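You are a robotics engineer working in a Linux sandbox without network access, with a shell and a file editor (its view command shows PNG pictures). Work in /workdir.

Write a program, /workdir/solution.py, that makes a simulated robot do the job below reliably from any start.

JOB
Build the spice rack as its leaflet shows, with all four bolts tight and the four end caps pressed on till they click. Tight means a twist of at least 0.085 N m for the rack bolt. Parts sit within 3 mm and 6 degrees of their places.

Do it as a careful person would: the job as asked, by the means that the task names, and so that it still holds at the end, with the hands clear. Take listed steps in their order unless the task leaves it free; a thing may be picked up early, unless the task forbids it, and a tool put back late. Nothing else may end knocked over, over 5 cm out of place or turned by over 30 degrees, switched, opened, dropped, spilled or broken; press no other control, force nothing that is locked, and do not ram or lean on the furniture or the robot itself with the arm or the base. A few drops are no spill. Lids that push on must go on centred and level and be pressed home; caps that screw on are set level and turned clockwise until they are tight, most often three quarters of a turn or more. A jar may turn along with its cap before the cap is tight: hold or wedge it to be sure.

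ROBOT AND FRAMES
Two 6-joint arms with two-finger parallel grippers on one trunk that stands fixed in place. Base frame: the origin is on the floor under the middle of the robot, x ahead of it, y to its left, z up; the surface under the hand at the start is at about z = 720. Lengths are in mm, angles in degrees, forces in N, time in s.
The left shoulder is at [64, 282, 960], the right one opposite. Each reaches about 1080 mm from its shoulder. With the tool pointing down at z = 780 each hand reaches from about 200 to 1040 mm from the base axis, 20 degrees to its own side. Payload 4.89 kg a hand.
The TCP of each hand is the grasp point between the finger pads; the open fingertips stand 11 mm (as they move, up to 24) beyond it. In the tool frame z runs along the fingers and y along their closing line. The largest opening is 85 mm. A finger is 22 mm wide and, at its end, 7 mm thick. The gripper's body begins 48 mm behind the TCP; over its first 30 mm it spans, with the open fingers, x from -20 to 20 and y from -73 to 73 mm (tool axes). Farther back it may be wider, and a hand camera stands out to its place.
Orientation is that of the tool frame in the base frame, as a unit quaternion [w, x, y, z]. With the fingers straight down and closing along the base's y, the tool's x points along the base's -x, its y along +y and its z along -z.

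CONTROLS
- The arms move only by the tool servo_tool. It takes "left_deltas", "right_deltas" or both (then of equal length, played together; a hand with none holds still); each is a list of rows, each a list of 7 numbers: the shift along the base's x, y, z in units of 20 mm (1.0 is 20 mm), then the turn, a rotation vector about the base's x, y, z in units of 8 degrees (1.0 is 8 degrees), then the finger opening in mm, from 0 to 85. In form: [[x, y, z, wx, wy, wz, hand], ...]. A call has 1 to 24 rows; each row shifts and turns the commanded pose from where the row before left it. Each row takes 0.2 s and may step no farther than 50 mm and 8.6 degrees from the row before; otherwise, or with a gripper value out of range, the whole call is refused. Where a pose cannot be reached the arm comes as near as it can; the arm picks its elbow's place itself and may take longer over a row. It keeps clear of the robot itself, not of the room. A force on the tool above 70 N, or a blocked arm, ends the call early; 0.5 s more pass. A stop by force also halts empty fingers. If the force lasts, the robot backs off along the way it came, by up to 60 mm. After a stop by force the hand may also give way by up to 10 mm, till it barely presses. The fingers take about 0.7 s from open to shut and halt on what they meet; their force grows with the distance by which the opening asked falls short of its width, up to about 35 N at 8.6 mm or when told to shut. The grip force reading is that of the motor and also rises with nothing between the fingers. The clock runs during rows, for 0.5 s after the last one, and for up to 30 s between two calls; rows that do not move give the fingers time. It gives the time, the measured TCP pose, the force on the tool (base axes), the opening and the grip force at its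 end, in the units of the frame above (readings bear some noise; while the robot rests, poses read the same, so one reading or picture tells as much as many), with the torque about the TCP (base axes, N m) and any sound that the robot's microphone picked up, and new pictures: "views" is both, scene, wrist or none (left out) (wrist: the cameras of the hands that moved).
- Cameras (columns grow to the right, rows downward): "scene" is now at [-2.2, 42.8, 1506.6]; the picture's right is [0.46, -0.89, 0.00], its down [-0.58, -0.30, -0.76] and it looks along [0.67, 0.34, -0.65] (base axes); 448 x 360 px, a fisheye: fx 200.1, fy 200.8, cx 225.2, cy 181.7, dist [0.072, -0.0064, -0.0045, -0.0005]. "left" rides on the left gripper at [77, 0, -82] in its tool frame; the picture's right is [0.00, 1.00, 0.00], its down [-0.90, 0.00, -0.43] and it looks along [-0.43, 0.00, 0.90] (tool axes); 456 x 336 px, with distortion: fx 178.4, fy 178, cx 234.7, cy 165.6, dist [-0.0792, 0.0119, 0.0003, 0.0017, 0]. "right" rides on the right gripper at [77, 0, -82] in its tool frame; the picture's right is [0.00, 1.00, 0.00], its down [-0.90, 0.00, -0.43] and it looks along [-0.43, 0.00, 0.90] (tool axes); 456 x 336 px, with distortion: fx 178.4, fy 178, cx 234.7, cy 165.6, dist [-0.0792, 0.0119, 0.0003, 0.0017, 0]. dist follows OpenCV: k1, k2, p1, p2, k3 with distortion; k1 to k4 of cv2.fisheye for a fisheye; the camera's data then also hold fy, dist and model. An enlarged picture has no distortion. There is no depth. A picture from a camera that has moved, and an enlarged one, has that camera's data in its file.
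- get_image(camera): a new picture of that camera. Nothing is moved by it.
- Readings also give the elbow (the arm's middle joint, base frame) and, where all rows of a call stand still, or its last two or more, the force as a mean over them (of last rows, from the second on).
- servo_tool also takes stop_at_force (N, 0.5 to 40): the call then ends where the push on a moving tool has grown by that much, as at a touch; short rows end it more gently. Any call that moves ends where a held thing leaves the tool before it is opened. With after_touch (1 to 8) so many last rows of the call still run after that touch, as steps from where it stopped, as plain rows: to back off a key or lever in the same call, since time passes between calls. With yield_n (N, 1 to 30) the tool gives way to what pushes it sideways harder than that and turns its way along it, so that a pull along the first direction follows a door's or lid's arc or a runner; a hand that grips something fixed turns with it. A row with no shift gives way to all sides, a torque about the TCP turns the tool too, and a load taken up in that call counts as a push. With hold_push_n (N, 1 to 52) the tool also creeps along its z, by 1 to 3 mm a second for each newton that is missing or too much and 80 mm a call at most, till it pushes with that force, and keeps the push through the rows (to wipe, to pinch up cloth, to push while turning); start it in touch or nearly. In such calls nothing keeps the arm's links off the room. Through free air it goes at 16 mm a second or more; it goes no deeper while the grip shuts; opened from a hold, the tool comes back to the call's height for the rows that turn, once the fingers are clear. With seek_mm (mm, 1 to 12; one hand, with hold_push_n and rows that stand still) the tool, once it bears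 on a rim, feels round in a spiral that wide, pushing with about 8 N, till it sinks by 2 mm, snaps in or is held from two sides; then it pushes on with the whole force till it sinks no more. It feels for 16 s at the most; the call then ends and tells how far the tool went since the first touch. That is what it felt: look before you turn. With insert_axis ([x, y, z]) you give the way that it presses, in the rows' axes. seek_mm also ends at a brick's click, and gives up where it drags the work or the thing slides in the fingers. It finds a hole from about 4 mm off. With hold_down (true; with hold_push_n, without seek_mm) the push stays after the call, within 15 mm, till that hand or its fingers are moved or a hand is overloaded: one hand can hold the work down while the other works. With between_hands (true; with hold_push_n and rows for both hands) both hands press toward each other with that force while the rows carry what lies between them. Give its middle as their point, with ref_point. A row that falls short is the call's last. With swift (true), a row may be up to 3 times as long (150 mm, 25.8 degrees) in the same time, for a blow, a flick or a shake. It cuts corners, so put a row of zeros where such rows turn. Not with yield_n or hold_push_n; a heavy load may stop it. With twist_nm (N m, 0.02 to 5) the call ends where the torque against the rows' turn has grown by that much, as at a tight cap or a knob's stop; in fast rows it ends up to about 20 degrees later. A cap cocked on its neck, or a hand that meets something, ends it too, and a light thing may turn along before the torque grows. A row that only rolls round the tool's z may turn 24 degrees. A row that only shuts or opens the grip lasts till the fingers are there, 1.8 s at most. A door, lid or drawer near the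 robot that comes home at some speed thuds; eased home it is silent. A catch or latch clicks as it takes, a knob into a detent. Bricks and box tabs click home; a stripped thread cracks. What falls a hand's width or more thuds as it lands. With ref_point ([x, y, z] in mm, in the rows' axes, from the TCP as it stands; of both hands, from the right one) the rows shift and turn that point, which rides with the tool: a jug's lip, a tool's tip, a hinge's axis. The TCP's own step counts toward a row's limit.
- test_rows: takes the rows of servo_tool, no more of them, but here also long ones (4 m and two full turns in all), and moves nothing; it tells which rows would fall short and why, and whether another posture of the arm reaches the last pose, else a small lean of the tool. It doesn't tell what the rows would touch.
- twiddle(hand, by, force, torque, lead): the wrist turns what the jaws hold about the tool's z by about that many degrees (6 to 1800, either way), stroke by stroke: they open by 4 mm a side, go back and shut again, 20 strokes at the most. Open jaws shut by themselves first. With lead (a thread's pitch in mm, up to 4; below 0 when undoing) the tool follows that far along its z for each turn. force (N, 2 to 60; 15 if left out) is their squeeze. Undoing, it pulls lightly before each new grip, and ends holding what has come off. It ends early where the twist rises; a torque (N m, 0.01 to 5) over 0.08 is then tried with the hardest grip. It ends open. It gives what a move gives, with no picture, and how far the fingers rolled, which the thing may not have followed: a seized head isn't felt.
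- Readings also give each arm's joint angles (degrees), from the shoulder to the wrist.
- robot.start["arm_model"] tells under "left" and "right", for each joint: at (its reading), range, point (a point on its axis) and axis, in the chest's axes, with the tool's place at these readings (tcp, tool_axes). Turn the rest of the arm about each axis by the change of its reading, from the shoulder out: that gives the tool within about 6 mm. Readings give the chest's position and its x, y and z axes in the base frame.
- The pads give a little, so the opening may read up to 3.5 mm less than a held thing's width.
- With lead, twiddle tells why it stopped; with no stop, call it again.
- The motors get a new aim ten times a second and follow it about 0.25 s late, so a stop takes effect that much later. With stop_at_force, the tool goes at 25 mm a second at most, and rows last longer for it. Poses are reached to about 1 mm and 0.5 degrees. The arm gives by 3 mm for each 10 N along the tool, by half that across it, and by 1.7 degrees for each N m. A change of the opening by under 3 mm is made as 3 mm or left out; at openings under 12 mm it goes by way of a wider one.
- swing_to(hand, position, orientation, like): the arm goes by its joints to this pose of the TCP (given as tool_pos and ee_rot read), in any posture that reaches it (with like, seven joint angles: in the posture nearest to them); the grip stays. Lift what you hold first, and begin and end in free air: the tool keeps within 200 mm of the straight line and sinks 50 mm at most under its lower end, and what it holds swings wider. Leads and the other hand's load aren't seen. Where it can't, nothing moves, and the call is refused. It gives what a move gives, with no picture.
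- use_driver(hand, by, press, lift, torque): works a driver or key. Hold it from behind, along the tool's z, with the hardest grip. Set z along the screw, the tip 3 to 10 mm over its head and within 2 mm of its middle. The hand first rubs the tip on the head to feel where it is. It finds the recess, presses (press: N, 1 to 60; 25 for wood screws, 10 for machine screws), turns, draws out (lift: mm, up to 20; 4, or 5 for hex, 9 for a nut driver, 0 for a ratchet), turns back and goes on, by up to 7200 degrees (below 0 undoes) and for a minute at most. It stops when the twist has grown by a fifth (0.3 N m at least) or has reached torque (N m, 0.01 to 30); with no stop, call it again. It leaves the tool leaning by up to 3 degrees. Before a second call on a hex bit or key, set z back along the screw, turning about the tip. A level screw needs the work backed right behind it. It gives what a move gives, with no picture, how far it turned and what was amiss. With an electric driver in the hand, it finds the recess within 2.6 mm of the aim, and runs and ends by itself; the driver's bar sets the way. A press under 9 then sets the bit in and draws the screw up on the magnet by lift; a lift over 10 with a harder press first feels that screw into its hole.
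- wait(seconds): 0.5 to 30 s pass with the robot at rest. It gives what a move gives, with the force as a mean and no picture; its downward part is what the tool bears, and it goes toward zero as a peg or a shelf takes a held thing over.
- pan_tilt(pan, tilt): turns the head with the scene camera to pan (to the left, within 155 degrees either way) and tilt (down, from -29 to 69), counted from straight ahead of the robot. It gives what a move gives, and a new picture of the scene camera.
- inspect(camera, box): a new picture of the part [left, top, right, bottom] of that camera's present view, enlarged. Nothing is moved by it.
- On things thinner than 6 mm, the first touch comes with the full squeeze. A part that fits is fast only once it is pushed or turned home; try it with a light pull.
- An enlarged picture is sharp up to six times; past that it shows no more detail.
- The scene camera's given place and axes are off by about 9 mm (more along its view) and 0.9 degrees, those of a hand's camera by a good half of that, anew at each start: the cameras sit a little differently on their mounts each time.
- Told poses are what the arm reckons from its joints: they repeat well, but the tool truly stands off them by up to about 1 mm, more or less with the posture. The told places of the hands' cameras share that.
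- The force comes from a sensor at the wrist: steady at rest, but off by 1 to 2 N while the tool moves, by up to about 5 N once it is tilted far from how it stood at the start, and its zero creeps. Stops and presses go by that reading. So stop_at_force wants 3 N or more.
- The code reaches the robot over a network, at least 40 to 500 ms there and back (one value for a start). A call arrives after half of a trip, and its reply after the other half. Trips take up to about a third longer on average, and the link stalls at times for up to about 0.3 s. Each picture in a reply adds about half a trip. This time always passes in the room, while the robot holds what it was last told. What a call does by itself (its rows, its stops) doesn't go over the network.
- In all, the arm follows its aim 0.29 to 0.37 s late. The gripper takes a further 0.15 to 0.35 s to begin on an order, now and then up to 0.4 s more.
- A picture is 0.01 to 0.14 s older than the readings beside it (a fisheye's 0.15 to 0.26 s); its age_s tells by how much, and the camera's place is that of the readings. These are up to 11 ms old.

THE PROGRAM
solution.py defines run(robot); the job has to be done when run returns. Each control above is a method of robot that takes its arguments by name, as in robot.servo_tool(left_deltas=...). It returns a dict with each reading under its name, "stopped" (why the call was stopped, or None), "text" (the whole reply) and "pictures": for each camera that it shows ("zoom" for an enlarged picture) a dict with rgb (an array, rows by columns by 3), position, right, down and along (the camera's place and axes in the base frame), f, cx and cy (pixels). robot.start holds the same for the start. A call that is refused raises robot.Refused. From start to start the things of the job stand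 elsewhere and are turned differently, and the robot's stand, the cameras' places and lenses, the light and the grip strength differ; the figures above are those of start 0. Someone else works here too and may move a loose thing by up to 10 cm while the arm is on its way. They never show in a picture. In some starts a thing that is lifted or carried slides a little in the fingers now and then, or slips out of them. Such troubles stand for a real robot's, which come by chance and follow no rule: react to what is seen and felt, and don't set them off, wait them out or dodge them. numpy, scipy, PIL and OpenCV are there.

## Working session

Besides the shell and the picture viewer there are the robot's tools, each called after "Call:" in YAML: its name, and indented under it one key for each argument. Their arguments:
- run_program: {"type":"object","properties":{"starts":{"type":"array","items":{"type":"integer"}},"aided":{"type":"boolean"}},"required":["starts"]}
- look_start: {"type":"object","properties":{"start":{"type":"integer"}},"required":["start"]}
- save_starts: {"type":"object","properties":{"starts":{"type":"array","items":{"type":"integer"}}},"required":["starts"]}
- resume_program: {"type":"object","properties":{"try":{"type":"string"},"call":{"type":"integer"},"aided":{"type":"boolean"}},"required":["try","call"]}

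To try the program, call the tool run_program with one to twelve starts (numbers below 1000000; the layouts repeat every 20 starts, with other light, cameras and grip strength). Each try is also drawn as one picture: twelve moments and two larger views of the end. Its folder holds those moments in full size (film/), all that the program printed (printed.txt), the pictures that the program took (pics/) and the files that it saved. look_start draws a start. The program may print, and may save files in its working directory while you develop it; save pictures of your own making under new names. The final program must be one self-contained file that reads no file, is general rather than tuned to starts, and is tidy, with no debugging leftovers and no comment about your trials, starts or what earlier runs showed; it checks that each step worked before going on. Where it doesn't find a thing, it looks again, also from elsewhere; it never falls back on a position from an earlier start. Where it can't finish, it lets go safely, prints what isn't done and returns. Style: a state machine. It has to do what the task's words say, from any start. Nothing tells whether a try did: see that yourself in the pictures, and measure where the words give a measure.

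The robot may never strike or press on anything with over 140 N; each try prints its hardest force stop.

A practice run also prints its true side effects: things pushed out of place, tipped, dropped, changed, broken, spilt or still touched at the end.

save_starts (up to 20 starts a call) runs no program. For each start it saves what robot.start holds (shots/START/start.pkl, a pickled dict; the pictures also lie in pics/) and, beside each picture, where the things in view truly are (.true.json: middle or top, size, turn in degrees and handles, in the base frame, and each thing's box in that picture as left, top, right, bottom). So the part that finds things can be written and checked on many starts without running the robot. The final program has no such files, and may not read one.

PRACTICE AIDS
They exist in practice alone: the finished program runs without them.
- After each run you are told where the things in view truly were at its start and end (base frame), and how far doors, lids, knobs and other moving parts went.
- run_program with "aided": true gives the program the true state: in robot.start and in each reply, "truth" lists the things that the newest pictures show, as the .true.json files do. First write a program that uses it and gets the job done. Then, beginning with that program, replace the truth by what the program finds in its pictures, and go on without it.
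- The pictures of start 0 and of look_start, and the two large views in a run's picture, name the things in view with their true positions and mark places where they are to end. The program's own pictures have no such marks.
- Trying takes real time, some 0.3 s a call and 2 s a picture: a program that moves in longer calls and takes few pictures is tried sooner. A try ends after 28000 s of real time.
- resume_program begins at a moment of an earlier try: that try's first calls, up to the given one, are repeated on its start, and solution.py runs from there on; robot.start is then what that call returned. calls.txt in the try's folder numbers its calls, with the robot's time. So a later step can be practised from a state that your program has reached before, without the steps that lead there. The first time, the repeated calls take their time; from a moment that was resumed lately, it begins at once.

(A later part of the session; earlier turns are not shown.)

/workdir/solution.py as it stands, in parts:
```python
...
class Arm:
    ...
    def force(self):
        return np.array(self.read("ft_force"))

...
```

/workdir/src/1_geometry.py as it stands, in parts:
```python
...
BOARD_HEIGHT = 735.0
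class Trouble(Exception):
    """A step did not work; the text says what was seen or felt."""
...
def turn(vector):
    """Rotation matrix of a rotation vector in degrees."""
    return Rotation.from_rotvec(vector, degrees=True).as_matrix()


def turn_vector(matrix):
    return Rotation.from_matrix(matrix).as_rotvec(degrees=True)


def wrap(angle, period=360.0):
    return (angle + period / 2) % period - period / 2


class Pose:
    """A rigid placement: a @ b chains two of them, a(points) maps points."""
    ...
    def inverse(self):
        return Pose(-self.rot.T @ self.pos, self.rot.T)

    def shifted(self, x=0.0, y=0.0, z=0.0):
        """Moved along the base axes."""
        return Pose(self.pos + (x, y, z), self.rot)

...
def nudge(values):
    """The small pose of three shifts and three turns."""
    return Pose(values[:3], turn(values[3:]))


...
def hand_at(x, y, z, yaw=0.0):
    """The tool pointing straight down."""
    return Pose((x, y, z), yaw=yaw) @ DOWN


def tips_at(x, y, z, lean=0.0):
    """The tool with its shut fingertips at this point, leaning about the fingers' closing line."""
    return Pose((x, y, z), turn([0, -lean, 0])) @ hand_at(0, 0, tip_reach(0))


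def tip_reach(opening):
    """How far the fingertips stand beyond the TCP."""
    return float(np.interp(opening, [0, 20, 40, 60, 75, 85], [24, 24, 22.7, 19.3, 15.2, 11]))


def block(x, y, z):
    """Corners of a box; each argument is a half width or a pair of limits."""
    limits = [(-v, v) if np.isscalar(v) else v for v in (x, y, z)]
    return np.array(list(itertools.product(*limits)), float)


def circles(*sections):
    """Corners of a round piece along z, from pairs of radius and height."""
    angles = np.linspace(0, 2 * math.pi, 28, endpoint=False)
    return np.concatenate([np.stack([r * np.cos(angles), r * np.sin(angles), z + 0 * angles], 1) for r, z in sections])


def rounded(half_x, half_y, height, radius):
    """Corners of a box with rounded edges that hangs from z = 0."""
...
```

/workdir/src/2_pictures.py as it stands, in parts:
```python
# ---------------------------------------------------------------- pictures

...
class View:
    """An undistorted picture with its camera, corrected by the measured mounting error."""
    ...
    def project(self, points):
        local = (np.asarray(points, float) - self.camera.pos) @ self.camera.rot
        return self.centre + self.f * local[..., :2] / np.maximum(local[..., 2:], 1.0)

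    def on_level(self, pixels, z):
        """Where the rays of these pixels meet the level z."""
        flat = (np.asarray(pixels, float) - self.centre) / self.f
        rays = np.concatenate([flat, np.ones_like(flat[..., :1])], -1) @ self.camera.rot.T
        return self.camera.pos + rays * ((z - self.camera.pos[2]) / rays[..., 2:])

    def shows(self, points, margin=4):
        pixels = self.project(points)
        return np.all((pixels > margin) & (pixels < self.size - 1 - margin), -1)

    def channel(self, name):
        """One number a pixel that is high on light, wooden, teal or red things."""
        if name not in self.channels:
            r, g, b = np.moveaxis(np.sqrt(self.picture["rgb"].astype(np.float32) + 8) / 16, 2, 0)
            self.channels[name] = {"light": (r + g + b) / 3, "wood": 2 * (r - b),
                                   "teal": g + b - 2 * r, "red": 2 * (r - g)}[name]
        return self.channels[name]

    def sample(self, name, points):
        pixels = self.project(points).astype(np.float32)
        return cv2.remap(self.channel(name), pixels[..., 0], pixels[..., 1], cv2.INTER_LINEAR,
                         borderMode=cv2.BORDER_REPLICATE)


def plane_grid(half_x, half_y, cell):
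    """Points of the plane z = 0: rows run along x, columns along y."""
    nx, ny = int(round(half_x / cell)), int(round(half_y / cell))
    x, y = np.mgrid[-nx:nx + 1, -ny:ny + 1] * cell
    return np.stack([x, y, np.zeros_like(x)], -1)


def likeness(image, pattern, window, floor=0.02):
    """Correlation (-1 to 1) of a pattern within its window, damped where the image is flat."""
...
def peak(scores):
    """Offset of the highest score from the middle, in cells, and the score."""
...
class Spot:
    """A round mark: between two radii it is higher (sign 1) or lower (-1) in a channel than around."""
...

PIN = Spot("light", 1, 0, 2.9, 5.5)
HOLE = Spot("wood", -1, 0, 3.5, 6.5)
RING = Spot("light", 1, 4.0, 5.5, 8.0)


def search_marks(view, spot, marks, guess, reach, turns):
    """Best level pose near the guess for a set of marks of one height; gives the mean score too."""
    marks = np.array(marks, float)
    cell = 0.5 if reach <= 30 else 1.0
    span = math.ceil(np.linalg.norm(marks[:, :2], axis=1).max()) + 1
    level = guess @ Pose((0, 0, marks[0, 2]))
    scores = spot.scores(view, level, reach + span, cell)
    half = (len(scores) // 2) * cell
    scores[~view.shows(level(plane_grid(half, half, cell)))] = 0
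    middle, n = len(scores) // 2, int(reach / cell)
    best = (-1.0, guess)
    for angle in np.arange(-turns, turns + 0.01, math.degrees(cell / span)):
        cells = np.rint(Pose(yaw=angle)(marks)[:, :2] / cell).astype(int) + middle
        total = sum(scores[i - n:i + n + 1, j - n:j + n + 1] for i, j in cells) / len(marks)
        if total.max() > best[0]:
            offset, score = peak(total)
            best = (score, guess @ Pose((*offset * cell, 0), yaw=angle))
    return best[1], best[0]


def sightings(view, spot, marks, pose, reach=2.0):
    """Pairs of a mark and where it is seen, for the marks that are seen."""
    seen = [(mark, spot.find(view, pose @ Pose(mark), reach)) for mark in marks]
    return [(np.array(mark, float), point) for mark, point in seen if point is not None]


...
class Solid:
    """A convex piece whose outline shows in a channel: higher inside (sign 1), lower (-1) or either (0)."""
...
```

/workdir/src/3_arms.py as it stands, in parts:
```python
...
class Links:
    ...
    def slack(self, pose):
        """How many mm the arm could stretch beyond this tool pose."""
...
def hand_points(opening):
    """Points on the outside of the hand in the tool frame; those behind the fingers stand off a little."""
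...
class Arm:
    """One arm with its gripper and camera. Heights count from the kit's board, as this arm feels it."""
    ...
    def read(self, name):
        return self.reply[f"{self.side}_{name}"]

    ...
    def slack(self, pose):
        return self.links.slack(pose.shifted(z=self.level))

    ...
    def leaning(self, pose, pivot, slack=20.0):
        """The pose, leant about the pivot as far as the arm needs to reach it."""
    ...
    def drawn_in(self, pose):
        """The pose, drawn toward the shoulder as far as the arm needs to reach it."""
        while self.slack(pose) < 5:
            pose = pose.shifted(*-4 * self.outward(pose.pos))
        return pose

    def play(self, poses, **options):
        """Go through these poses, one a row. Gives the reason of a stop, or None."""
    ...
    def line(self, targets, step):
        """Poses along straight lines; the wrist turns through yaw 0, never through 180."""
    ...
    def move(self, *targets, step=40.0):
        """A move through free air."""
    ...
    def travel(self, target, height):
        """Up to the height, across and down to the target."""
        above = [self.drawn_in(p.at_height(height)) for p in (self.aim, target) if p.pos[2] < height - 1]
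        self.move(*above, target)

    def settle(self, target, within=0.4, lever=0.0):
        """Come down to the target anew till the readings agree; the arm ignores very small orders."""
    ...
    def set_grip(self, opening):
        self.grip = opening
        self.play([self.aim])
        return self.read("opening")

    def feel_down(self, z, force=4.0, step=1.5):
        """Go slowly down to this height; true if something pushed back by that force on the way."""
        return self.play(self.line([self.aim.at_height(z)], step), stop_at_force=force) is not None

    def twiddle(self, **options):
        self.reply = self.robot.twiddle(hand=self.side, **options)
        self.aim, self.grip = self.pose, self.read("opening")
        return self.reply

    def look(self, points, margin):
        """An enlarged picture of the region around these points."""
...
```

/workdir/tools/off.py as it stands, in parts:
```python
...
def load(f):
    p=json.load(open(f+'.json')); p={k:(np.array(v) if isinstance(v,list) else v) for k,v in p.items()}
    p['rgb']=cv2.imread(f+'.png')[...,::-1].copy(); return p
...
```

View /tmp/m.png

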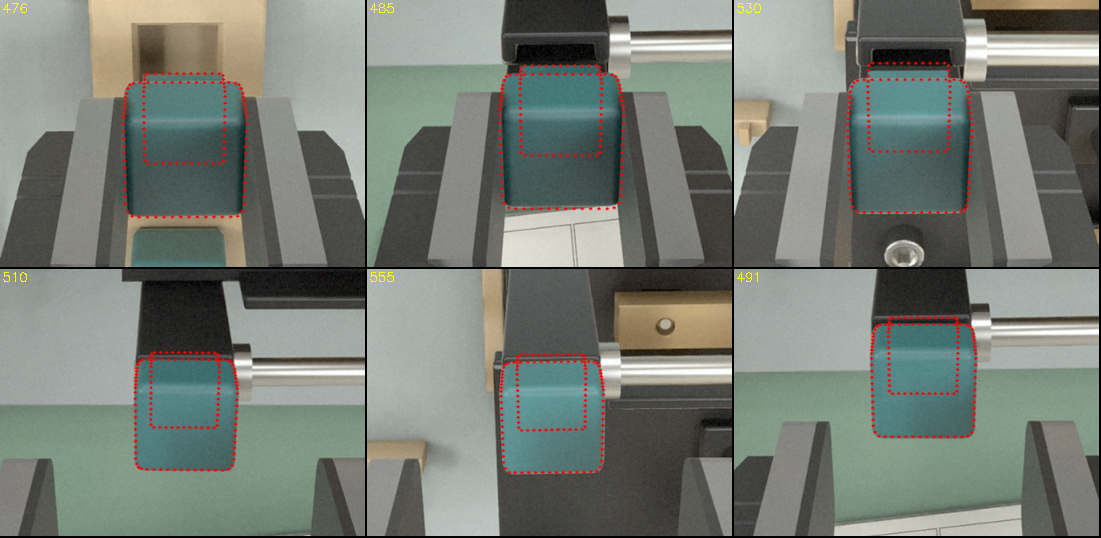

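```bash
cd /workdir && python3 - <<'EOF'
s=open('src/2_pictures.py').read()
s=s.replace('''PIN = Spot("light", 1, 0, 2.9, 5.5)
HOLE = Spot("wood", -1, 0, 3.5, 6.5)
RING = Spot("light", 1, 4.0, 5.5, 8.0)


''','')
open('src/2_pictures.py','w').write(s)
EOF
cat > src/4_kit.py <<'EOF'
# ---------------------------------------------------------------- the kit
# The rack's frame lies on the board under the middle of the base, with y along the rack.
# A part's frame lies in the middle of its top, with x along it and y along the fingers' closing line.

PIN = Spot("light", 1, 0, 2.9, 5.5)
HOLE = Spot("wood", -1, 0, 3.5, 6.5)
RING = Spot("light", 1, 4.0, 5.5, 8.0)
HEAD = Spot("light", 1, 0, 4.8, 8.0)


@dataclass(eq=False)
class Kind:
    """What is known of one sort of part; lengths are in its own frame."""
    name: str
    boxes: list        # the room that it takes
    spot: Spot         # the look of the marks by which it is searched for
    marks: list
    on_board: list     # its outline as it shows against the board
    on_rack: list      # and against the dark rack
    in_hand: list      # points that the camera sees of it in the fingers
    width: float
    opening: float     # of the fingers that come down round it
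    depth: float       # of the fingertips under its origin
    entry: float       # height over its seat at which it can first touch
    lever: float       # distance of its fitting ends from the middle
    alike: list        # turns that leave it the same
    leans: range
    shift: float = 0.0

    @property
    def hang(self):
        return -min(box[0, 2] for box in self.boxes)

    def grasp(self, lean):
        """The tool in the part's frame, with the lower corner of the fingertips at the depth."""
        corner = 11 * math.sin(math.radians(abs(lean)))
        return tips_at(self.shift + np.clip(0.3 * lean, -4, 4), 0, corner - self.depth, lean)


def yaws(step):
    return [Pose(yaw=angle) for angle in range(0, 360, step)]


def disc(x, y, z, radius, sign):
    return Solid(circles((radius, z)) + (x, y, 0), "light", sign)


def rod_outline(channel):
    pieces = [[(6, 120.3), (6, 124.5)], [(3, 70), (3, 119)], [(3, 126), (3, 144.5)]]
    return [Solid(circles(*piece)[:, [2, 0, 1]] * (end, 1, 1), channel, 1) for piece in pieces for end in (-1, 1)]


SLAT_OUTLINE = [Solid(rounded(108, 9, 14, 0.8), "wood", 1)]
FRAME_OUTLINE = [disc(x, 0, 0, radius, sign) for x in (-18, 18) for radius, sign in ((5.5, 1), (4, -1))]
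SHELF_PINS = [(x, y, 15.3) for x in (-90, 90) for y in (-17, 17)]
SHELF_OUTLINE = [disc(*pin, 2.7, 1) for pin in SHELF_PINS]
CAP_OUTLINE = [Solid(rounded(9.25, 9.25, 11.6, 1.5), "teal", 1)]

SLAT = Kind("slat", [block(108, 9, (-14, 0))], HOLE, [(-90, 0, 0), (90, 0, 0)], SLAT_OUTLINE, SLAT_OUTLINE,
            in_hand=[(-108, 0, 0), (-50, 0, 0)], width=18, opening=27, depth=7, entry=11, lever=90,
            alike=yaws(180), leans=range(-16, 1, 4), shift=-6)
FRAME = Kind("side frame", [block(41, 9.25, (-122, 0)), block((-59.3, -40.7), 9.25, (-122, 38)),
                            block((40.7, 59.3), 9.25, (-122, 38))], RING, [(-18, 0, 0), (18, 0, 0)],
             FRAME_OUTLINE, FRAME_OUTLINE, in_hand=[(18, 0, 0), (-50, 0, 38)], width=18.5, opening=36, depth=17,
             entry=22, lever=50, alike=yaws(180), leans=range(-24, 25, 3))
SHELF = Kind("upper shelf", [block(148.5, 39.5, (-9, 0)), block(121, (-39.5, -36.5), (0, 12)),
                             block(121, (36.5, 39.5), (0, 12))], PIN, SHELF_PINS, SHELF_OUTLINE, SHELF_OUTLINE,
             in_hand=SHELF_PINS[:2], width=79, opening=85, depth=2, entry=44, lever=135, alike=yaws(180),
             leans=range(-12, 1, 4))
BOLT = Kind("bolt", [block(5, 5, (-17, 0))], Spot("wood", -1, 0, 5, 8), [(0, 0, 0)],
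            [Solid(circles((5, 0), (5, -6)), "wood", -1)], [disc(0, 0, 0, 4.7, 1), disc(0, 0, 0, 3.0, -1)],
            in_hand=[(0, 0, 0), (0, 0, -17)], width=10, opening=18, depth=5.2, entry=5.5, lever=0,
            alike=yaws(15), leans=range(0, 19, 3))
ROD = Kind("guard rod", [block(144.5, 3, 3)], Spot("wood", 1, 0, 5, 12), [(-122.4, 0, 0), (122.4, 0, 0)],
           rod_outline("wood"), rod_outline("light"), in_hand=[(-140, 0, 0), (-100, 0, 0)], width=6, opening=15,
           depth=5, entry=18, lever=130, leans=range(1), shift=-30,
           alike=[flip @ Pose(rot=turn([roll, 0, 0])) for flip in yaws(180) for roll in range(-25, 26, 5)])
CAP = Kind("end cap", [block(9.25, 9.25, (-19, 0))], Spot("teal", 1, 0, 10, 16), [(0, 0, 0)], CAP_OUTLINE, CAP_OUTLINE,
           in_hand=[(0, 0, 0), (0, 0, -19)], width=18.5, opening=29, depth=8.5, entry=6, lever=10,
           alike=yaws(90), leans=range(-21, 22, 3))

# Where the board holds the parts; each is searched for round there before it is taken.
STOCK = [*((SLAT, Pose((-165 + 36 * k, 295, 20), yaw=90)) for k in range(5)),
         *((FRAME, Pose((72, y, 122))) for y in (260, 350)),
         (SHELF, Pose((-140, 0, 17), yaw=90)),
         *((BOLT, Pose((-160 + 35 * k, -365, 22))) for k in range(4)),
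         *((ROD, Pose((-20, y, 19))) for y in (-200, -240)),
         *((CAP, Pose((-155 + 48 * k, -302, 22))) for k in range(4))]
FIXTURES = [block(1000, 1000, (-50, 0)), block(65, 150, (0, 8)), block((-65, -61), 121, (0, 20)),
            block((61, 65), 121, (0, 20)), block((35, 105), (-370, -300), (0, 102))]
BOLT_TRAVEL, CAP_TRAVEL = 5.6, 1.3


@dataclass
class Job:
    """One thing to do: an action on a part of a kind at a seat, and the marks by which the rack is found for it."""
    action: str
    kind: Kind
    seat: Pose
    spot: Spot
    marks: list


def leaflet():
    """The jobs in the leaflet's order; within a step, the seats farthest from the stock come first."""
    lower, upper = (34, 0, -34), (17, -17)
    ends = (135, -135)

    def pairs(xs, y, z):
        return [(x, side * y, z) for x in xs for side in (-1, 1)]

    jobs = [Job("fit", SLAT, Pose((x, 0, 27), yaw=90), PIN, pairs(lower[k:], 90, 23.3)) for k, x in enumerate(lower)]
    jobs += [Job("fit", FRAME, Pose((0, y, 130)), HOLE, pairs(lower, 90, 27)) for y in ends[::-1]]
    jobs += [Job("fit", SHELF, Pose((0, 0, 133), yaw=90), RING, pairs((18, -18), 135, 130))]
    for action in ("fit", "tighten"):
        jobs += [Job(action, BOLT, Pose((x, y, 139 + BOLT_TRAVEL)), PIN, pairs(upper, 90, 148.3))
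                 for y in ends for x in (18, -18)]
    jobs += [Job("fit", SLAT, Pose((x, 0, 152), yaw=90), PIN, pairs(upper[k:], 90, 148.3)) for k, x in enumerate(upper)]
    jobs += [Job("fit", ROD, Pose((x, 0, 156), yaw=90), HEAD, pairs((18, -18), 135, 139)) for x in (50, -50)]
    for y in ends:
        jobs += [Job(action, CAP, Pose((x, y, 179.6 + CAP_TRAVEL)), HEAD, [(18, y, 139), (-18, y, 139)])
                 for action in ("fit", "press") for x in (50, -50)]
    return jobs


@dataclass(eq=False)
class Part:
    kind: Kind
    pose: Pose
    seat: Pose = None
    lost: bool = False


def board_pattern(points):
    """How dark and how wooden the full board is at these points of the rack's frame."""
    def covers(pose, box):
        local = pose.inverse()(points)[..., :2]
        return np.all((local > box[0, :2]) & (local < box[-1, :2]), -1)

    dark = covers(Pose(), block(65, 150, 0)) | covers(Pose((-140, 0, 0)), block(40, 149, 0))
    wood = covers(Pose((-83, -302, 0)), block(92, 15, 0)) | covers(Pose((-108, -365, 0)), block(70, 13, 0))
    for kind, pose in STOCK:
        if kind is SLAT:
            wood |= covers(pose, block(108, 11, 0))
    return dark.astype(np.float32), wood.astype(np.float32), covers(Pose((-20, 0, 0)), block(170, 420, 0))


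def find_board(view):
    """The rack's frame as the head camera sees it, and how well the picture matches."""
    cell, middle = 5.0, Pose((700, 0, 0))
    grid = middle(plane_grid(700, 900, cell)) + (0, 0, 14)
    light, wood = (np.where(view.shows(grid, 0), view.sample(name, grid), np.median(view.channel(name)))
                   for name in ("light", "wood"))
    best = (-1.0, middle)
    for angle in range(-30, 31, 2):
        dark, wooden, window = board_pattern(Pose(yaw=-angle)(plane_grid(380, 480, cell)))
        offset, score = peak((likeness(light, -dark, window) + likeness(wood, wooden, window)) / 2)
        if score > best[0]:
            best = (score, middle @ Pose((*offset * cell, 0), yaw=angle))
    return best[1], best[0]


EOF
cat > src/5_job.py <<'EOF'
# ---------------------------------------------------------------- the work

CLEAR_HEIGHT = 228.0
TIGHT_TORQUE = 0.14
TRIES = [(0, 0, 0), (1, 0, 0), (-1, 0, 0), (0, 1, 0), (0, -1, 0), (0, 0, 1), (0, 0, -1), (2, 0, 0), (-2, 0, 0)]
CALIBRATION_VIEWS = [(40, 0, 170, 0), (0, 30, 170, 90), (0, 0, 75, 90), (20, 80, 75, 0), (77, 0, 75, 0),
                     (20, -80, 75, 0), (0, 0, 75, -90), (0, -30, 170, -90)]


@dataclass
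class Plan:
    """An arm's way with a part: the grasp, and how the part is counted as turned at its start and its goal."""
    arm: Arm
    part: Part
    grasp: Pose
    start: Pose
    goal: Pose


class Builder:
    """The state machine. Each state is a method that returns the next state."""

    def __init__(self, robot):
        self.robot = robot
        self.arms = [Arm(robot, "left"), Arm(robot, "right")]
        self.arm = None
        self.board = self.rack = None
        self.parts = []
        self.jobs = leaflet()
        self.failures = 0
        self.plan = None
        self.held = None

    def run(self):
        state = self.find_kit
        while state:
            try:
                state = state()
            except (Trouble, self.robot.Refused) as trouble:
                state = self.after_trouble(trouble)

    @property
    def job(self):
        return self.jobs[0]

    # ------------------------------------------------------------ room and reach

    def place_of(self, part):
        return self.rack @ part.seat if part.seat else part.pose

    def clearance(self, tool, opening, without=None):
        """The least distance of the hand from the known things."""
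        things = [(self.board, FIXTURES)]
        things += [(self.place_of(part), part.kind.boxes) for part in self.parts if part is not without]
        points = tool(hand_points(round(opening)))
        least = math.inf
        for pose, boxes in things:
            local = pose.inverse()(points)
            for box in boxes:
                least = min(least, np.maximum(box[0] - local, local - box[-1]).max(1).min())
        return least

    def use(self, arm):
        """Let this arm work, with the other one out of its way."""
        if self.arm not in (None, arm):
            self.park(self.arm)
        self.arm = arm

    def park(self, arm):
        arm.travel(hand_at(380, math.copysign(640, arm.links.shoulder[1]), 315), 315)

    def nearer_arm(self, pose):
        return max(self.arms, key=lambda arm: arm.slack(hand_at(*pose.pos)))

    def overlook(self, centre, heading, height):
        """Bring the camera over a point, with the picture's columns along the heading or against it."""
        headings = sorted({wrap(heading), wrap(heading + 180)}, key=abs)
        for rise in range(0, 200, 25):
            for yaw in (yaw for yaw in headings if abs(yaw) < 110):
                tool = self.arm.leaning(Pose(centre, yaw=yaw) @ hand_at(60, 0, height + rise - 82), centre)
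                if min(self.clearance(tool.shifted(z=z), self.arm.grip) for z in (0, 40, 80)) > 12:
                    return self.arm.travel(tool, CLEAR_HEIGHT)
        raise Trouble("there is no room to look")

    def holds(self, arm, kind, pose, grasp):
        """The turns at which the arm reaches the part so grasped, with their costs, cheapest first."""
        found = []
        for alike in kind.alike:
            tool = pose @ alike @ grasp
            if abs(tool.yaw) < 110 and (slack := arm.slack(tool.shifted(z=kind.entry + 25))) > 4:
                cost = 0.25 * tool.tilt + 0.01 * tool.tilt ** 2 + 0.01 * abs(tool.yaw - 1) + 0.3 * max(0, 25 - slack)
                found.append((cost, alike))
        return sorted(found, key=lambda hold: hold[0])

    def choose_plan(self, parts, goal, arms):
        """The least strained way to bring one of the parts to the goal without touching anything else."""
        kind = parts[0].kind

        def first_clear(holds, part, pose, grasp, opening):
            for cost, alike in holds:
                tool = pose @ alike @ grasp
                if all(self.clearance(tool.shifted(z=z), opening, part) > 0.3 for z in (0, 20, 45, 80)):
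                    return cost, alike
            return math.inf, None

        options = []
        for arm, lean in itertools.product(arms, kind.leans):
            grasp = kind.grasp(lean)
            goals = self.holds(arm, kind, goal, grasp)
            for part in parts if goals else ():
                if starts := self.holds(arm, kind, part.pose, grasp):
                    extra = 0.002 * np.linalg.norm(part.pose.pos - goal.pos) + 3 * (not arm.calibrated)
                    options.append((starts[0][0] + goals[0][0] + extra, extra, arm, part, grasp, starts, goals))
        best = (math.inf, None)
        for bound, extra, arm, part, grasp, starts, goals in sorted(options, key=lambda option: option[0]):
            if bound >= best[0]:
                break
            start_cost, start = first_clear(starts, part, part.pose, grasp, kind.opening)
            goal_cost, end = first_clear(goals, part, goal, grasp, kind.width + 5)
            if start_cost + goal_cost + extra < best[0]:
                best = (start_cost + goal_cost + extra, Plan(arm, part, grasp, start, end))
        if best[1] is None:
            raise Trouble(f"no arm can bring a {kind.name} to its seat")
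        return best[1]

    # ------------------------------------------------------------ seeing

    def survey_rack(self):
        """Measure where the rack stands, by the marks of the present job."""
        spot, marks = self.job.spot, np.array(self.job.marks, float)
        ends = [end for end in (marks[marks[:, 1] < 0], marks[marks[:, 1] > 0]) if len(end)]
        for reach, rise in ((6, 0), (25, 40), (110, 130)):
            self.overlook(self.rack(marks.mean(0)), self.rack.yaw, 90 + 50 * len(ends) + rise)
            if reach > 6:
                view = self.arm.look(self.rack(marks), reach + 10)
                pose, score = search_marks(view, spot, marks, self.rack, reach, reach / 4)
                if score < 0.5:
                    continue
                self.rack = pose
                self.overlook(self.rack(marks.mean(0)), self.rack.yaw, 90 + 50 * len(ends))
            seen = [sightings(self.arm.look(self.rack(end), 16), spot, end, self.rack, 6) for end in ends]
            if all(seen) and sum(map(len, seen)) >= max(2, 0.6 * len(marks)):
                pose, miss = fit_marks(sum(seen, []), self.rack)
                if miss < 0.8:
                    self.rack = pose
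                    return
        raise Trouble("the rack is not seen")

    def view_of(self, kind, pose, reach):
        """Look at the place of a part, with its length across the picture."""
        marks = pose(kind.marks)
        self.overlook(pose.pos, pose.yaw + (90 if kind.lever > 60 else 0), 135 + 0.5 * kind.lever + 1.3 * reach)
        return self.arm.look(marks, 22 + reach)

    def measure(self, kind, outline, view, guess, reach):
        """The level pose near the guess at which the picture shows the part, or None."""
        turns = min(10.0, math.degrees(reach / kind.lever)) if kind.lever else 0
        pose, share = fit_outline(view, outline, guess, (reach, reach, 0, 0, 0, turns), kind.lever or 1)
        return pose if share > 0.6 else None

    def search(self, part):
        """Look round for a part that is not where it was."""
        kind = part.kind
        others = [self.place_of(other).pos for other in self.parts if other.kind is kind and other is not part]
        for dx, dy in ((0, 0), (-80, 0), (0, 100), (0, -100), (80, 0)):
            centre = part.pose.shifted(dx, dy)
            view = self.view_of(kind, centre, 110)
            for pose in search_all(view, kind.spot, kind.marks, centre, 120):
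                pose = self.measure(kind, kind.on_board, view, pose, 4)
                if pose and all(np.linalg.norm(pose.pos - other) > 12 for other in others):
                    return pose
        return None

    # ------------------------------------------------------------ states

    def find_kit(self):
        for arm in self.arms:
            self.park(arm)
        for pan, tilt in ((0, 48), (15, 42), (-15, 42), (0, 58)):
            height, width = self.robot.pan_tilt(pan=pan, tilt=tilt)["pictures"]["scene"]["rgb"].shape[:2]
            box = [round(v) for v in (0.12 * width, 0.22 * height, 0.88 * width, 0.78 * height)]
            view = View(self.robot.inspect(camera="scene", box=box)["pictures"]["zoom"], BOARD_HEIGHT)
            pose, score = find_board(view)
            if score > 0.5:
                self.board = self.rack = pose
                self.parts = [Part(kind, pose @ place) for kind, place in STOCK]
                self.use(self.arms[0])
                return self.calibrate
        raise Trouble("the kit is not seen")

    def calibrate(self):
        """Measure how the camera sits on the hand and how high the board is, at the rings of a side frame."""
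        arm, rings = self.arm, np.array(FRAME.marks, float)
        frame = max((part for part in self.parts if part.kind is FRAME),
                    key=lambda part: arm.slack(hand_at(*self.place_of(part).pos)))
        guess, seen, values = self.place_of(frame), [], np.zeros(10)

        def placed(v):
            return guess @ Pose(v[6:9], yaw=v[9])

        def misses(v):
            points = placed(v)(rings)
            return np.concatenate([(View(picture, arm.level, v[:6]).on_level(pixels, points[0, 2]) - points)[:, :2]
                                   for picture, pixels in seen]).ravel()

        def solve(height_weight):
            weights = np.array([0.02, 0.02, 0.02, 0.2, 0.2, 0.2, 0.003, 0.003, height_weight, 0.01])
            v = least_squares(lambda v: np.r_[misses(v), weights * v], values, loss="soft_l1", f_scale=0.3).x
            arm.mount = v[:6]
            return v

        arm.grip = 85.0
        for x, y, z, yaw in CALIBRATION_VIEWS:
            pose = placed(values)
            arm.travel(arm.leaning(pose @ hand_at(x, y, z, yaw), pose.pos), 0 if seen else CLEAR_HEIGHT)
            reach = 30 if len(seen) < 2 else 12
            view = arm.look(pose(rings), reach + 8)
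            found, score = max((search_marks(view, RING, rings, pose.shifted(z=dz), reach, 6)
                                for dz in range(-12, 13, 4)), key=lambda result: result[1])
            pairs = sightings(view, RING, rings, found)
            if len(pairs) == 2:
                seen.append((view.picture, view.project([point for _, point in pairs])))
                values = solve(0.02)
            elif not seen:
                frame.pose = self.search(frame) or frame.pose
                raise Trouble("the side frame is not where it was")
        if len(seen) < len(CALIBRATION_VIEWS) - 1 or np.abs(misses(values)).max() > 1.5:
            arm.mount = np.zeros(6)
            raise Trouble("the pictures of the side frame do not agree")
        arm.grip = 10.0
        top = placed(values) @ tips_at(0, 0, 0)
        arm.move(top.shifted(z=70), top.shifted(z=14))
        if not arm.feel_down(top.pos[2] - 20):
            raise Trouble("the side frame is not felt")
        felt = arm.pose.pos[2] - tip_reach(0) - guess.pos[2]
        arm.move(top.shifted(z=70), step=20)
        arm.level += felt
        arm.aim = arm.aim.shifted(z=-felt)
        values[8] = 0
        frame.pose = placed(solve(100.0))
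        arm.calibrated = True
        return self.next_job

    def next_job(self):
        if not self.jobs:
            return self.finish
        if self.job.action != "fit":
            self.use(self.nearer_arm(self.rack @ self.job.seat))
        else:
            parts = [part for part in self.parts if part.kind is self.job.kind and not part.seat and not part.lost]
            if not parts:
                return self.finish
            self.plan = self.choose_plan(parts, self.rack @ self.job.seat, self.arms)
            self.use(self.plan.arm)
        if not self.arm.calibrated:
            return self.calibrate
        self.arm.grip = self.job.kind.opening
        self.survey_rack()
        if self.job is FIRST_JOB:
            pass
        return {"fit": self.find_part, "tighten": self.tighten, "press": self.press}[self.job.action]

    def job_done(self):
        self.jobs.pop(0)
        self.failures = 0
        return self.next_job

    def find_part(self):
        part, kind = self.plan.part, self.job.kind
        pose = self.measure(kind, kind.on_board, self.view_of(kind, part.pose, 0), part.pose, 7)
        if pose is None:
            pose = self.search(part)
            part.pose, part.lost = pose or part.pose, pose is None
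            raise Trouble(f"a {kind.name} is not where it was")
        part.pose = pose
        self.plan = self.choose_plan([part], self.rack @ self.job.seat, [self.arm])
        return self.pick

    def pick(self):
        arm, plan, kind = self.arm, self.plan, self.job.kind
        start = plan.part.pose @ plan.start
        tool = start @ plan.grasp
        tool = tool @ Pose((0, 0, tip_reach(0) - tip_reach(kind.width)))
        above = tool.shifted(z=kind.depth + (20 if kind is SHELF else 7))
        arm.grip = kind.opening
        arm.travel(above, CLEAR_HEIGHT)
        arm.settle(above, 0.5, kind.lever)
        if arm.feel_down(tool.pos[2], 5, 3) and arm.pose.pos[2] > tool.pos[2] + 1.5:
            raise Trouble(f"the fingers do not get down round the {kind.name}")
        if not -3.5 < arm.set_grip(0) - kind.width < 2:
            raise Trouble(f"the fingers did not shut on the {kind.name}")
        nominal = tool.inverse() @ start
        error = nominal.inverse() @ arm.pose.inverse() @ start
        self.held = nominal @ nudge(np.r_[error.pos, turn_vector(error.rot)] * (1, 0, 1, 0, 1, 0))
        arm.move(arm.aim.shifted(z=25), step=8)
        return self.carry

    def carry(self):
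        kind = self.job.kind
        tool = self.rack @ self.job.seat @ self.plan.goal @ self.held.inverse()
        self.arm.travel(tool.shifted(z=kind.entry + 25), CLEAR_HEIGHT + kind.hang - kind.depth)
        return self.insert

    def check_hold(self):
        """Measure where the part sits along the fingers."""
        kind, tool = self.job.kind, self.arm.pose
        guess = tool @ self.held
        view = self.arm.look(guess(kind.in_hand), 14)
        pose, share = fit_outline(view, kind.on_rack, guess, (4, 0, 0, 0, 0, 0), 1)
        if share > 0.4:
            self.held = tool.inverse() @ pose

    def insert(self):
        arm, kind = self.arm, self.job.kind
        for number, (along, across, twist) in enumerate(TRIES):
            if twist and kind.lever < 30:
                continue
            self.check_hold()
            offset = Pose((1.1 * along, 1.1 * across, 0), yaw=math.degrees(twist / max(kind.lever, 1)))
            tool = self.rack @ self.job.seat @ offset @ self.plan.goal @ self.held.inverse()
            above = tool.shifted(z=kind.entry + (10 if number else 5))
            arm.move(above)
            arm.settle(above, 0.35, kind.lever)
            arm.feel_down(tool.pos[2] - 3, 6)
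            if arm.pose.pos[2] - tool.pos[2] < 2.5:
                return self.release
            arm.move(above.shifted(z=10), step=10)
        raise Trouble(f"the {kind.name} does not go into its seat")

    def let_go(self):
        self.held = None
        self.arm.set_grip(min(85.0, self.job.kind.width + 5))
        self.arm.move(self.arm.aim.shifted(z=25), step=10)

    def release(self):
        self.let_go()
        self.plan.part.pose = self.rack @ self.job.seat
        self.plan.part.seat = self.job.seat
        return self.check_seat

    def check_seat(self):
        kind, seat = self.job.kind, self.rack @ self.job.seat
        pose = self.measure(kind, kind.on_rack, self.view_of(kind, seat, 0), seat, 5)
        if pose is None or np.linalg.norm(pose.pos - seat.pos) > 3:
            print(f"the {kind.name} is not seen in its seat")
        return self.job_done

    def tighten(self):
        """Turn the bolt down with the fingers till the wrist feels the torque."""
        arm = self.arm
        seat = self.rack @ self.job.seat
        head = self.measure(BOLT, BOLT.on_rack, self.view_of(BOLT, seat, 0), seat, 3)
        if head is None:
            raise Trouble("the bolt is not seen in its hole")
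        tool = head @ tips_at(0, 0, -BOLT.depth)
        lowest = tool.pos[2] - BOLT_TRAVEL + 0.4
        arm.travel(tool.shifted(z=12), CLEAR_HEIGHT)
        arm.settle(tool.shifted(z=12))
        if arm.feel_down(tool.pos[2], 4, 2) and arm.pose.pos[2] > tool.pos[2] + 1.5:
            raise Trouble("the fingers do not get down round the bolt")
        rolled, tight = 0.0, False
        while not tight and rolled < 3600:
            reply = arm.twiddle(by=1800, lead=1.0, torque=TIGHT_TORQUE)
            rolled += max(reply["fingers rolled"], 200)
            tight = "rose to the torque" in (reply["stopped"] or "")
            height = max(lowest, tool.pos[2] - rolled / 360)
            if not tight and arm.pose.pos[2] > height + 1:
                arm.feel_down(height)
        arm.move(arm.aim.shifted(z=55), step=15)
        gap = self.touch(seat) + BOLT_TRAVEL
        arm.move(arm.aim.shifted(z=50), step=15)
        if not tight or gap > 1.5:
            raise Trouble("the bolt is not tight")
        return self.job_done

    def touch(self, place):
        """Feel for a top with the shut fingertips; gives its height over the place."""
        arm = self.arm
        tool = arm.leaning(place @ tips_at(0, 0, 0), place.pos, 15)
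        arm.grip = 0.0
        arm.travel(tool.shifted(z=40), CLEAR_HEIGHT if np.linalg.norm((arm.aim.pos - tool.pos)[:2]) > 10 else 0)
        arm.move(tool.shifted(z=10))
        arm.feel_down(tool.pos[2] - 12)
        return arm.pose.pos[2] - tool.pos[2]

    def press(self):
        """Push on the cap with the shut fingertips till it clicks."""
        arm = self.arm
        gap = self.touch(self.rack @ self.job.seat)
        if abs(gap) > 3:
            raise Trouble("the cap is not felt in its post")
        zero, clicked = arm.read("ft_force")[2], False
        while not clicked and arm.read("ft_force")[2] - zero < 52 and arm.aim.pos[2] > arm.pose.pos[2] - 50:
            if arm.play([arm.aim.shifted(z=-2), arm.aim.shifted(z=-4), arm.aim.shifted(z=-4)]):
                break
            clicked = "heard:" in arm.reply["text"]
        arm.move(arm.pose.shifted(z=25), step=10)
        if not clicked:
            raise Trouble("the cap did not click")
        return self.job_done

    def after_trouble(self, trouble):
        print(f"trouble: {trouble}")
        self.failures += 1
        if isinstance(trouble, Slipped):
            self.held = None
        if self.failures > 12:
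            return None
        if self.board is None:
            return self.find_kit if self.failures < 3 else self.finish
        return self.put_back if self.held else self.back_off

    def back_off(self):
        arm = self.arm
        arm.aim = arm.pose
        arm.set_grip(min(85.0, max(arm.read("opening") + 5, 12)))
        arm.move(arm.drawn_in(arm.aim.shifted(z=40)), step=10)
        return self.next_job if self.failures <= 6 else self.finish

    def put_back(self):
        """Lay the part down where it was taken, to take it anew."""
        arm, kind = self.arm, self.job.kind
        tool = self.plan.part.pose @ self.plan.start @ self.held.inverse()
        arm.travel(tool.shifted(z=25), CLEAR_HEIGHT + kind.hang - kind.depth)
        arm.settle(tool.shifted(z=25), 0.4, kind.lever)
        arm.feel_down(tool.pos[2] - 3, 5)
        self.let_go()
        return self.next_job if self.failures <= 6 else self.finish

    def finish(self):
        if self.arm:
            self.park(self.arm)
        for job in self.jobs:
            print(f"not done: {job.action} the {job.kind.name} at {job.seat.pos[:2].round()} of the rack")
        if not self.jobs:
            print("the spice rack is built")


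def run(robot):
    Builder(robot).run()
EOF
python3 - <<'EOF'
s=open('/workdir/src/5_job.py').read()
s=s.replace('''        if self.job is FIRST_JOB:
            pass
''','''        if not any(part.seat for part in self.parts):
            self.align_board()
''')
s=s.replace('''    def view_of(self''','''    def align_board(self):
        """The base lies in its fixture, so the board and the stock on it lie as the base does."""
        for part in self.parts:
            if not part.seen:
                part.pose = self.rack @ self.board.inverse() @ part.pose
        self.board = self.rack

    def view_of(self''')
s=s.replace('''        frame.pose = placed(solve(100.0))
''','''        frame.pose, frame.seen = placed(solve(100.0)), True
''')
s=s.replace('''        part.pose = pose
        self.plan''','''        part.pose, part.seen = pose, True
        self.plan''')
open('/workdir/src/5_job.py','w').write(s)
s=open('/workdir/src/4_kit.py').read()
s=s.replace('''    lost: bool = False''','''    seen: bool = False
    lost: bool = False''')
open('/workdir/src/4_kit.py','w').write(s)
s=open('/workdir/src/2_pictures.py').read()
a=s.index('def search_marks(');b=s.index('def sightings(')
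s=s[:a]+'''def search_marks(view, spot, marks, guess, reach, turns):
    """Level poses near the guess for a set of marks of one height, each with its mean score, best first."""
    marks = np.array(marks, float)
    cell = 0.5 if reach <= 30 else 1.0
    span = math.ceil(np.linalg.norm(marks[:, :2], axis=1).max()) + 1
    level = guess @ Pose((0, 0, marks[0, 2]))
    scores = spot.scores(view, level, reach + span, cell)
    half = (len(scores) // 2) * cell
    scores[~view.shows(level(plane_grid(half, half, cell)))] = 0
    middle, n = len(scores) // 2, int(reach / cell)
    best, angles = np.full((2 * n + 1, 2 * n + 1), -1.0), np.zeros((2 * n + 1, 2 * n + 1))
    for angle in np.linspace(-turns, turns, 2 * int(math.radians(turns) * (span - 1) / cell) + 1):
        cells = np.rint(Pose(yaw=angle)(marks)[:, :2] / cell).astype(int) + middle
        total = sum(scores[i - n:i + n + 1, j - n:j + n + 1] for i, j in cells) / len(marks)
        angles[total > best] = angle if span > 1 else 0
        best = np.maximum(best, total)
    found = []
    for _ in range(8):
        i, j = np.unravel_index(best.argmax(), best.shape)
        found.append((guess @ Pose(((i - n) * cell, (j - n) * cell, 0), yaw=angles[i, j]), float(best[i, j])))
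        cv2.circle(best, (int(j), int(i)), int(8 / cell), -1.0, -1)
    return found


'''+s[b:]
open('/workdir/src/2_pictures.py','w').write(s)
s=open('/workdir/src/5_job.py').read()
s=s.replace("search_marks(view, spot, marks, self.rack, reach, reach / 4)","search_marks(view, spot, marks, self.rack, reach, reach / 4)[0]")
s=s.replace("pose.shifted(z=dz), reach, 6)\n","pose.shifted(z=dz), reach, 6)[0]\n")
s=s.replace('''            for pose in search_all(view, kind.spot, kind.marks, centre, 120):
                pose = self.measure(kind, kind.on_board, view, pose, 4)
''','''            for pose, score in search_marks(view, kind.spot, kind.marks, centre, 120, 90):
                pose = self.measure(kind, kind.on_board, view, pose, 4) if score > 0.35 else None
''')
open('/workdir/src/5_job.py','w').write(s)
EOF
cat > src/dev.py <<'EOF'


# ================================================================ development wrapper (never in the final file)
import pickle, time as _time, os
np.set_printoptions(precision=2, suppress=True, linewidth=200)
_LOG = open('log.txt', 'w')
_S = {'time': 0, 'truth': [], 'n': 0, 'b': None, 'state': '', 'pic': 0, 'moved': {}}
_NAMES = {'slat': 'bamboo slat', 'side frame': 'side frame', 'upper shelf': 'upper shelf', 'bolt': 'rack bolt', 'guard rod': 'guard rod', 'end cap': 'end cap'}
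_MID = {'slat': -7, 'side frame': -42, 'upper shelf': 3.3, 'bolt': -8.5, 'guard rod': 0, 'end cap': -9.3}
def log(*a): print('%4.0f #%d' % (_S['time'], _S['n']), *a, file=_LOG, flush=True)
def fmt(p): return '%s y%.2f' % (p.pos, p.yaw) if p is not None else 'None'
def tru(kind, pose):
    c = pose((0, 0, _MID[kind.name])) + (0, 0, 735)
    ts = [t for t in _S['truth'] if t['name'] == _NAMES[kind.name]]
    if not ts: return ''
    t = min(ts, key=lambda t: np.linalg.norm(np.array(t['centre']) - c))
    return 'T-d %s yaw %s tilt %s' % (np.round(np.array(t['centre']) - c, 1), t['yaw'], t['tilt'])
class _Robot:
    def __init__(s, r): s.r = r; s.start = r.start; s.Refused = r.Refused
    def __getattr__(s, name):
        f = getattr(s.r, name)
        def call(**k):
            rep = f(**k); _S['n'] += 1
            _S['time'] = rep.get('time', _S['time'])
            if rep.get('truth') and name == 'inspect': _S['truth'] = rep['truth']
            if 'heard' in rep.get('text', ''): log('   ', [l for l in rep['text'].split('\n') if 'heard' in l])
            if name == 'twiddle': log('    twiddle', rep['fingers rolled'], rep['strokes'], rep['stopped'], rep[k['hand'] + '_tool_pos'])
            elif rep.get('stopped') and 'as much as was asked' not in rep['stopped']: log('    STOP', rep['stopped'][:150])
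            if name == 'inspect':
                _S['pic'] += 1
            return rep
        return call
def _wrap(cls, name, after):
    f = getattr(cls, name)
    def g(self, *a, **k):
        before = (self.held, self.rack) if cls is Builder else None
        r = f(self, *a, **k); after(self, r, a, before); return r
    g.__name__ = name
    setattr(cls, name, g)
_fo = fit_outline
_REC = []
def fit_outline(view, solids, guess, reach, lever):
    r = _fo(view, solids, guess, reach, lever); _S['share'] = r[1]; _S['view'] = view
    b = _S['b']
    _REC.append(dict(pic=_S['pic'], state=_S['state'], kind=b.job.kind.name, cam=(view.camera.pos, view.camera.rot), guess=(guess.pos, guess.rot), fit=(r[0].pos, r[0].rot), share=r[1], tool=(b.arm.pose.pos, b.arm.pose.rot), truth=tru(b.job.kind, r[0])))
    return r
_fm = fit_marks
def fit_marks(pairs, pose):
    r = _fm(pairs, pose); _S['marks'] = 'n%d miss %.2f' % (len(pairs), r[1]); return r
_fb = find_board
def find_board(view):
    r = _fb(view); log('board', fmt(r[0]), '%.2f' % r[1]); return r
_wrap(Builder, 'survey_rack', lambda s, r, a, b: log('  rack', fmt(s.rack), _S['marks'], 'tilt %.0f' % s.arm.pose.tilt))
_wrap(Builder, 'measure', lambda s, r, a, b: log('  measure', a[0].name, 'p%d' % _S['pic'], None if r is None else fmt(a[3].inverse() @ r), 'share %.2f' % _S['share'], tru(a[0], r or a[3])))
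_wrap(Builder, 'check_hold', lambda s, r, a, b: log('  hold p%d' % _S['pic'], (b[0].inverse() @ s.held).pos, turn_vector((b[0].inverse() @ s.held).rot)[1].round(1), 'share %.2f' % _S['share'], tru(s.job.kind, s.arm.pose @ s.held)))
_wrap(Builder, 'touch', lambda s, r, a, b: log('  touch %.2f' % r))
_wrap(Builder, 'calibrate', lambda s, r, a, b: log('  mount', s.arm.side, s.arm.mount, 'level %.2f' % s.arm.level))
_wrap(Builder, 'find_part', lambda s, r, a, b: log('  plan', s.arm.side, *('y%.0f t%.0f s%.0f' % (t.yaw, t.tilt, s.arm.slack(t)) for t in (s.plan.part.pose @ s.plan.start @ s.plan.grasp, s.rack @ s.job.seat @ s.plan.goal @ s.plan.grasp))))
def _feel(s, r, a, b):
    if _S['state'] in ('insert', 'put_back'):
        log('    feel', r, 'gap %.1f' % (s.pose.pos[2] - a[0] - 3), 'o', s.read('opening'), 'F', s.read('ft_force'), 'T', s.read('torque'))
_wrap(Arm, 'feel_down', _feel)
def _settled(s, r, a, b):
    if _S['state'] == 'insert': log('    settled', (s.pose.pos - a[0].pos)[:2], '%.2f' % wrap(s.pose.yaw - a[0].yaw))
_wrap(Arm, 'settle', _settled)
def run(robot):
    r = _Robot(robot)
    b = _S['b'] = Builder(r)
    state = b.find_kit
    if 'SETUP' in globals(): state = SETUP(b) or state
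    try:
        while state:
            _S['state'] = state.__name__
            if state.__name__ == 'next_job' and b.jobs:
                log('JOB', b.job.action, b.job.kind.name, b.job.seat.pos)
                if 'STOP_AT' in globals() and STOP_AT(b): break
            try:
                state = state()
            except (Trouble, robot.Refused) as trouble:
                log('TROUBLE in', _S['state'], trouble)
                state = b.after_trouble(trouble)
    finally:
        pickle.dump(_REC, open('rec.pkl', 'wb'))
        log('END jobs left', len(b.jobs), 'cpu %.0f' % _time.process_time())
EOF
cat > build.sh <<'EOF'
#!/bin/sh
# build.sh [dev [extra]]
cd /workdir
cat src/1_geometry.py src/2_pictures.py src/3_arms.py src/4_kit.py src/5_job.py > solution.py
if [ "$1" = dev ]; then cat src/dev.py $2 >> solution.py; fi
python3 -m py_compile solution.py && wc -l solution.py
EOF
chmod +x build.sh; ./build.sh
cat > /tmp/plan.py <<'EOF'
import pickle,time,sys
exec(open('/workdir/solution.py').read())
C=[(710,80),(660,-20),(760,130),(760,30),(710,-20),(760,30),(610,130),(610,-20),(660,80),(810,-70),(660,30),(760,30),(710,30),(810,80),(710,130),(760,80),(760,30),(660,-20),(810,-20),(760,-20)]
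class Rb: pass
seen=set()
for k,c in enumerate(C):
    if c in seen: continue
    seen.add(c)
    r=Rb(); r.start=pickle.load(open('/workdir/shots/%d/start.pkl'%k,'rb'))
    b=Builder(r); b.board=b.rack=Pose((*c,0)); b.parts=[Part(kd,b.board@p) for kd,p in STOCK]; b.arms[0].calibrated=True
    out=[]; t=time.time()
    for j in b.jobs:
        if j.action!='fit': continue
        try: p=b.choose_plan([q for q in b.parts if q.kind is j.kind and not q.seat],b.rack@j.seat,b.arms)
        except Trouble as e: out.append(j.kind.name[-4:]+':XXXX'); q=[q for q in b.parts if q.kind is j.kind and not q.seat][0]; q.seat=j.seat; continue
        p.arm.calibrated=True
        a,e=p.part.pose@p.start@p.grasp,b.rack@j.seat@p.goal@p.grasp
        i=[q for q in b.parts if q.kind is j.kind].index(p.part)
        out.append('%s%d%s'%(p.arm.side[0].upper(),i,'' if max(a.tilt,e.tilt)<1 else '(%.0f/%.0f)'%(a.tilt,e.tilt)))
        p.part.seat=j.seat
    print(k,c,' '.join(out),'%.0fs'%(time.time()-t))
EOF
python3 /tmp/plan.py
```

```text
1111 solution.py
0 (710, 80) L2 L1 L0 L0 L1 L0 L1 L0 L2 R3 L4 L3 L1 L0(15/0) L2 L1 R3 L0 1s
1 (660, -20) L2 L1 L0 L0 L1 L0 R3 R2 R1 R0 L4 L3 L1 R0(15/0) R3 R2 R1 L0 1s
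2 (760, 130) L2 L1 L0 L0 L1 L0 L2 L1 L0 R3 L4 L3 L1 L0(15/0) L2 L1 R3 L0 1s
3 (760, 30) L2 L1 L0 L0 L1 L0 L0(6/6) R3(6/6) R2 R1 L4 L3 R1 R0(15/0) L0 R2(3/3) R3 R1 1s
4 (710, -20) L2 L1 L0 L0 L1 L0 R3 R2 R1 R0 L4 L3 R1 R0(15/0) L0 R2 R3 R1 1s
6 (610, 130) L2 L1 L0 L0 L1 L0 L3 L2 L1 L0 L4 L3 L1 L0(15/0) L3 L2 L1 L0 1s
7 (610, -20) L2 L1 L0 L0 L1 L0 L0 L1(3/3) R3 R2 L4 L3 L1 L0(15/0) R3 L2 L1 L0 1s
8 (660, 80) L2 L1 L0 L0 L1 L0 L3 L2 L1 L0 L4 L3 L1 L0(15/0) L3 L2 L1 L0 1s
9 (810, -70) R1 L2 L0 L0(24/24) L1 R0 R3(6/6) R2 R1 R0 L4(12/12) L3 R1 R0(15/0) R3(15/15) R2 R1 R0 0s
10 (660, 30) L2 L1 L0 L0 L1 L0 L1 L0 L2(3/3) R3 L4 L3 L1 L0(15/0) L2 R3 L1 L0 1s
12 (710, 30) L2 L1 L0 L0 L1 L0 L0 R3 R2 R1 L4 L3 L1 L0(15/0) L1 R2 R3 L0 1s
13 (810, 80) L2 L1 L0 L0(3/3) L1 L0 L0(6/6) L1(9/9) R3 R2 L4 L3 L1(5/0) R0(15/0) L0 L1(3/3) R3(3/3) R2 1s
14 (710, 130) L2 L1 L0 L0 L1 L0 L3 L2 L1 L0 L4 L3 L1 L0(15/0) L3 L2 L1 L0 1s
15 (760, 80) L2 L1 L0 L0 L1 L0 L0 L1(3/3) R3 R2 L4 L3 L1 L0(15/0) L1 L0 R3 R2 1s
18 (810, -20) L2 L1 L0 L0(15/15) L1 L0 R3(12/12) R2(6/6) R1 R0 L4 L3 R1(0/5) R0(15/0) L0(12/12) R2(3/3) R3 R1 1s
19 (760, -20) L2 L1 L0 L0(6/6) L1 L0 R3(6/6) R2 R1 R0 L4 L3 R1 R0(15/0) L0(6/6) R2 R3 R1 1s
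```

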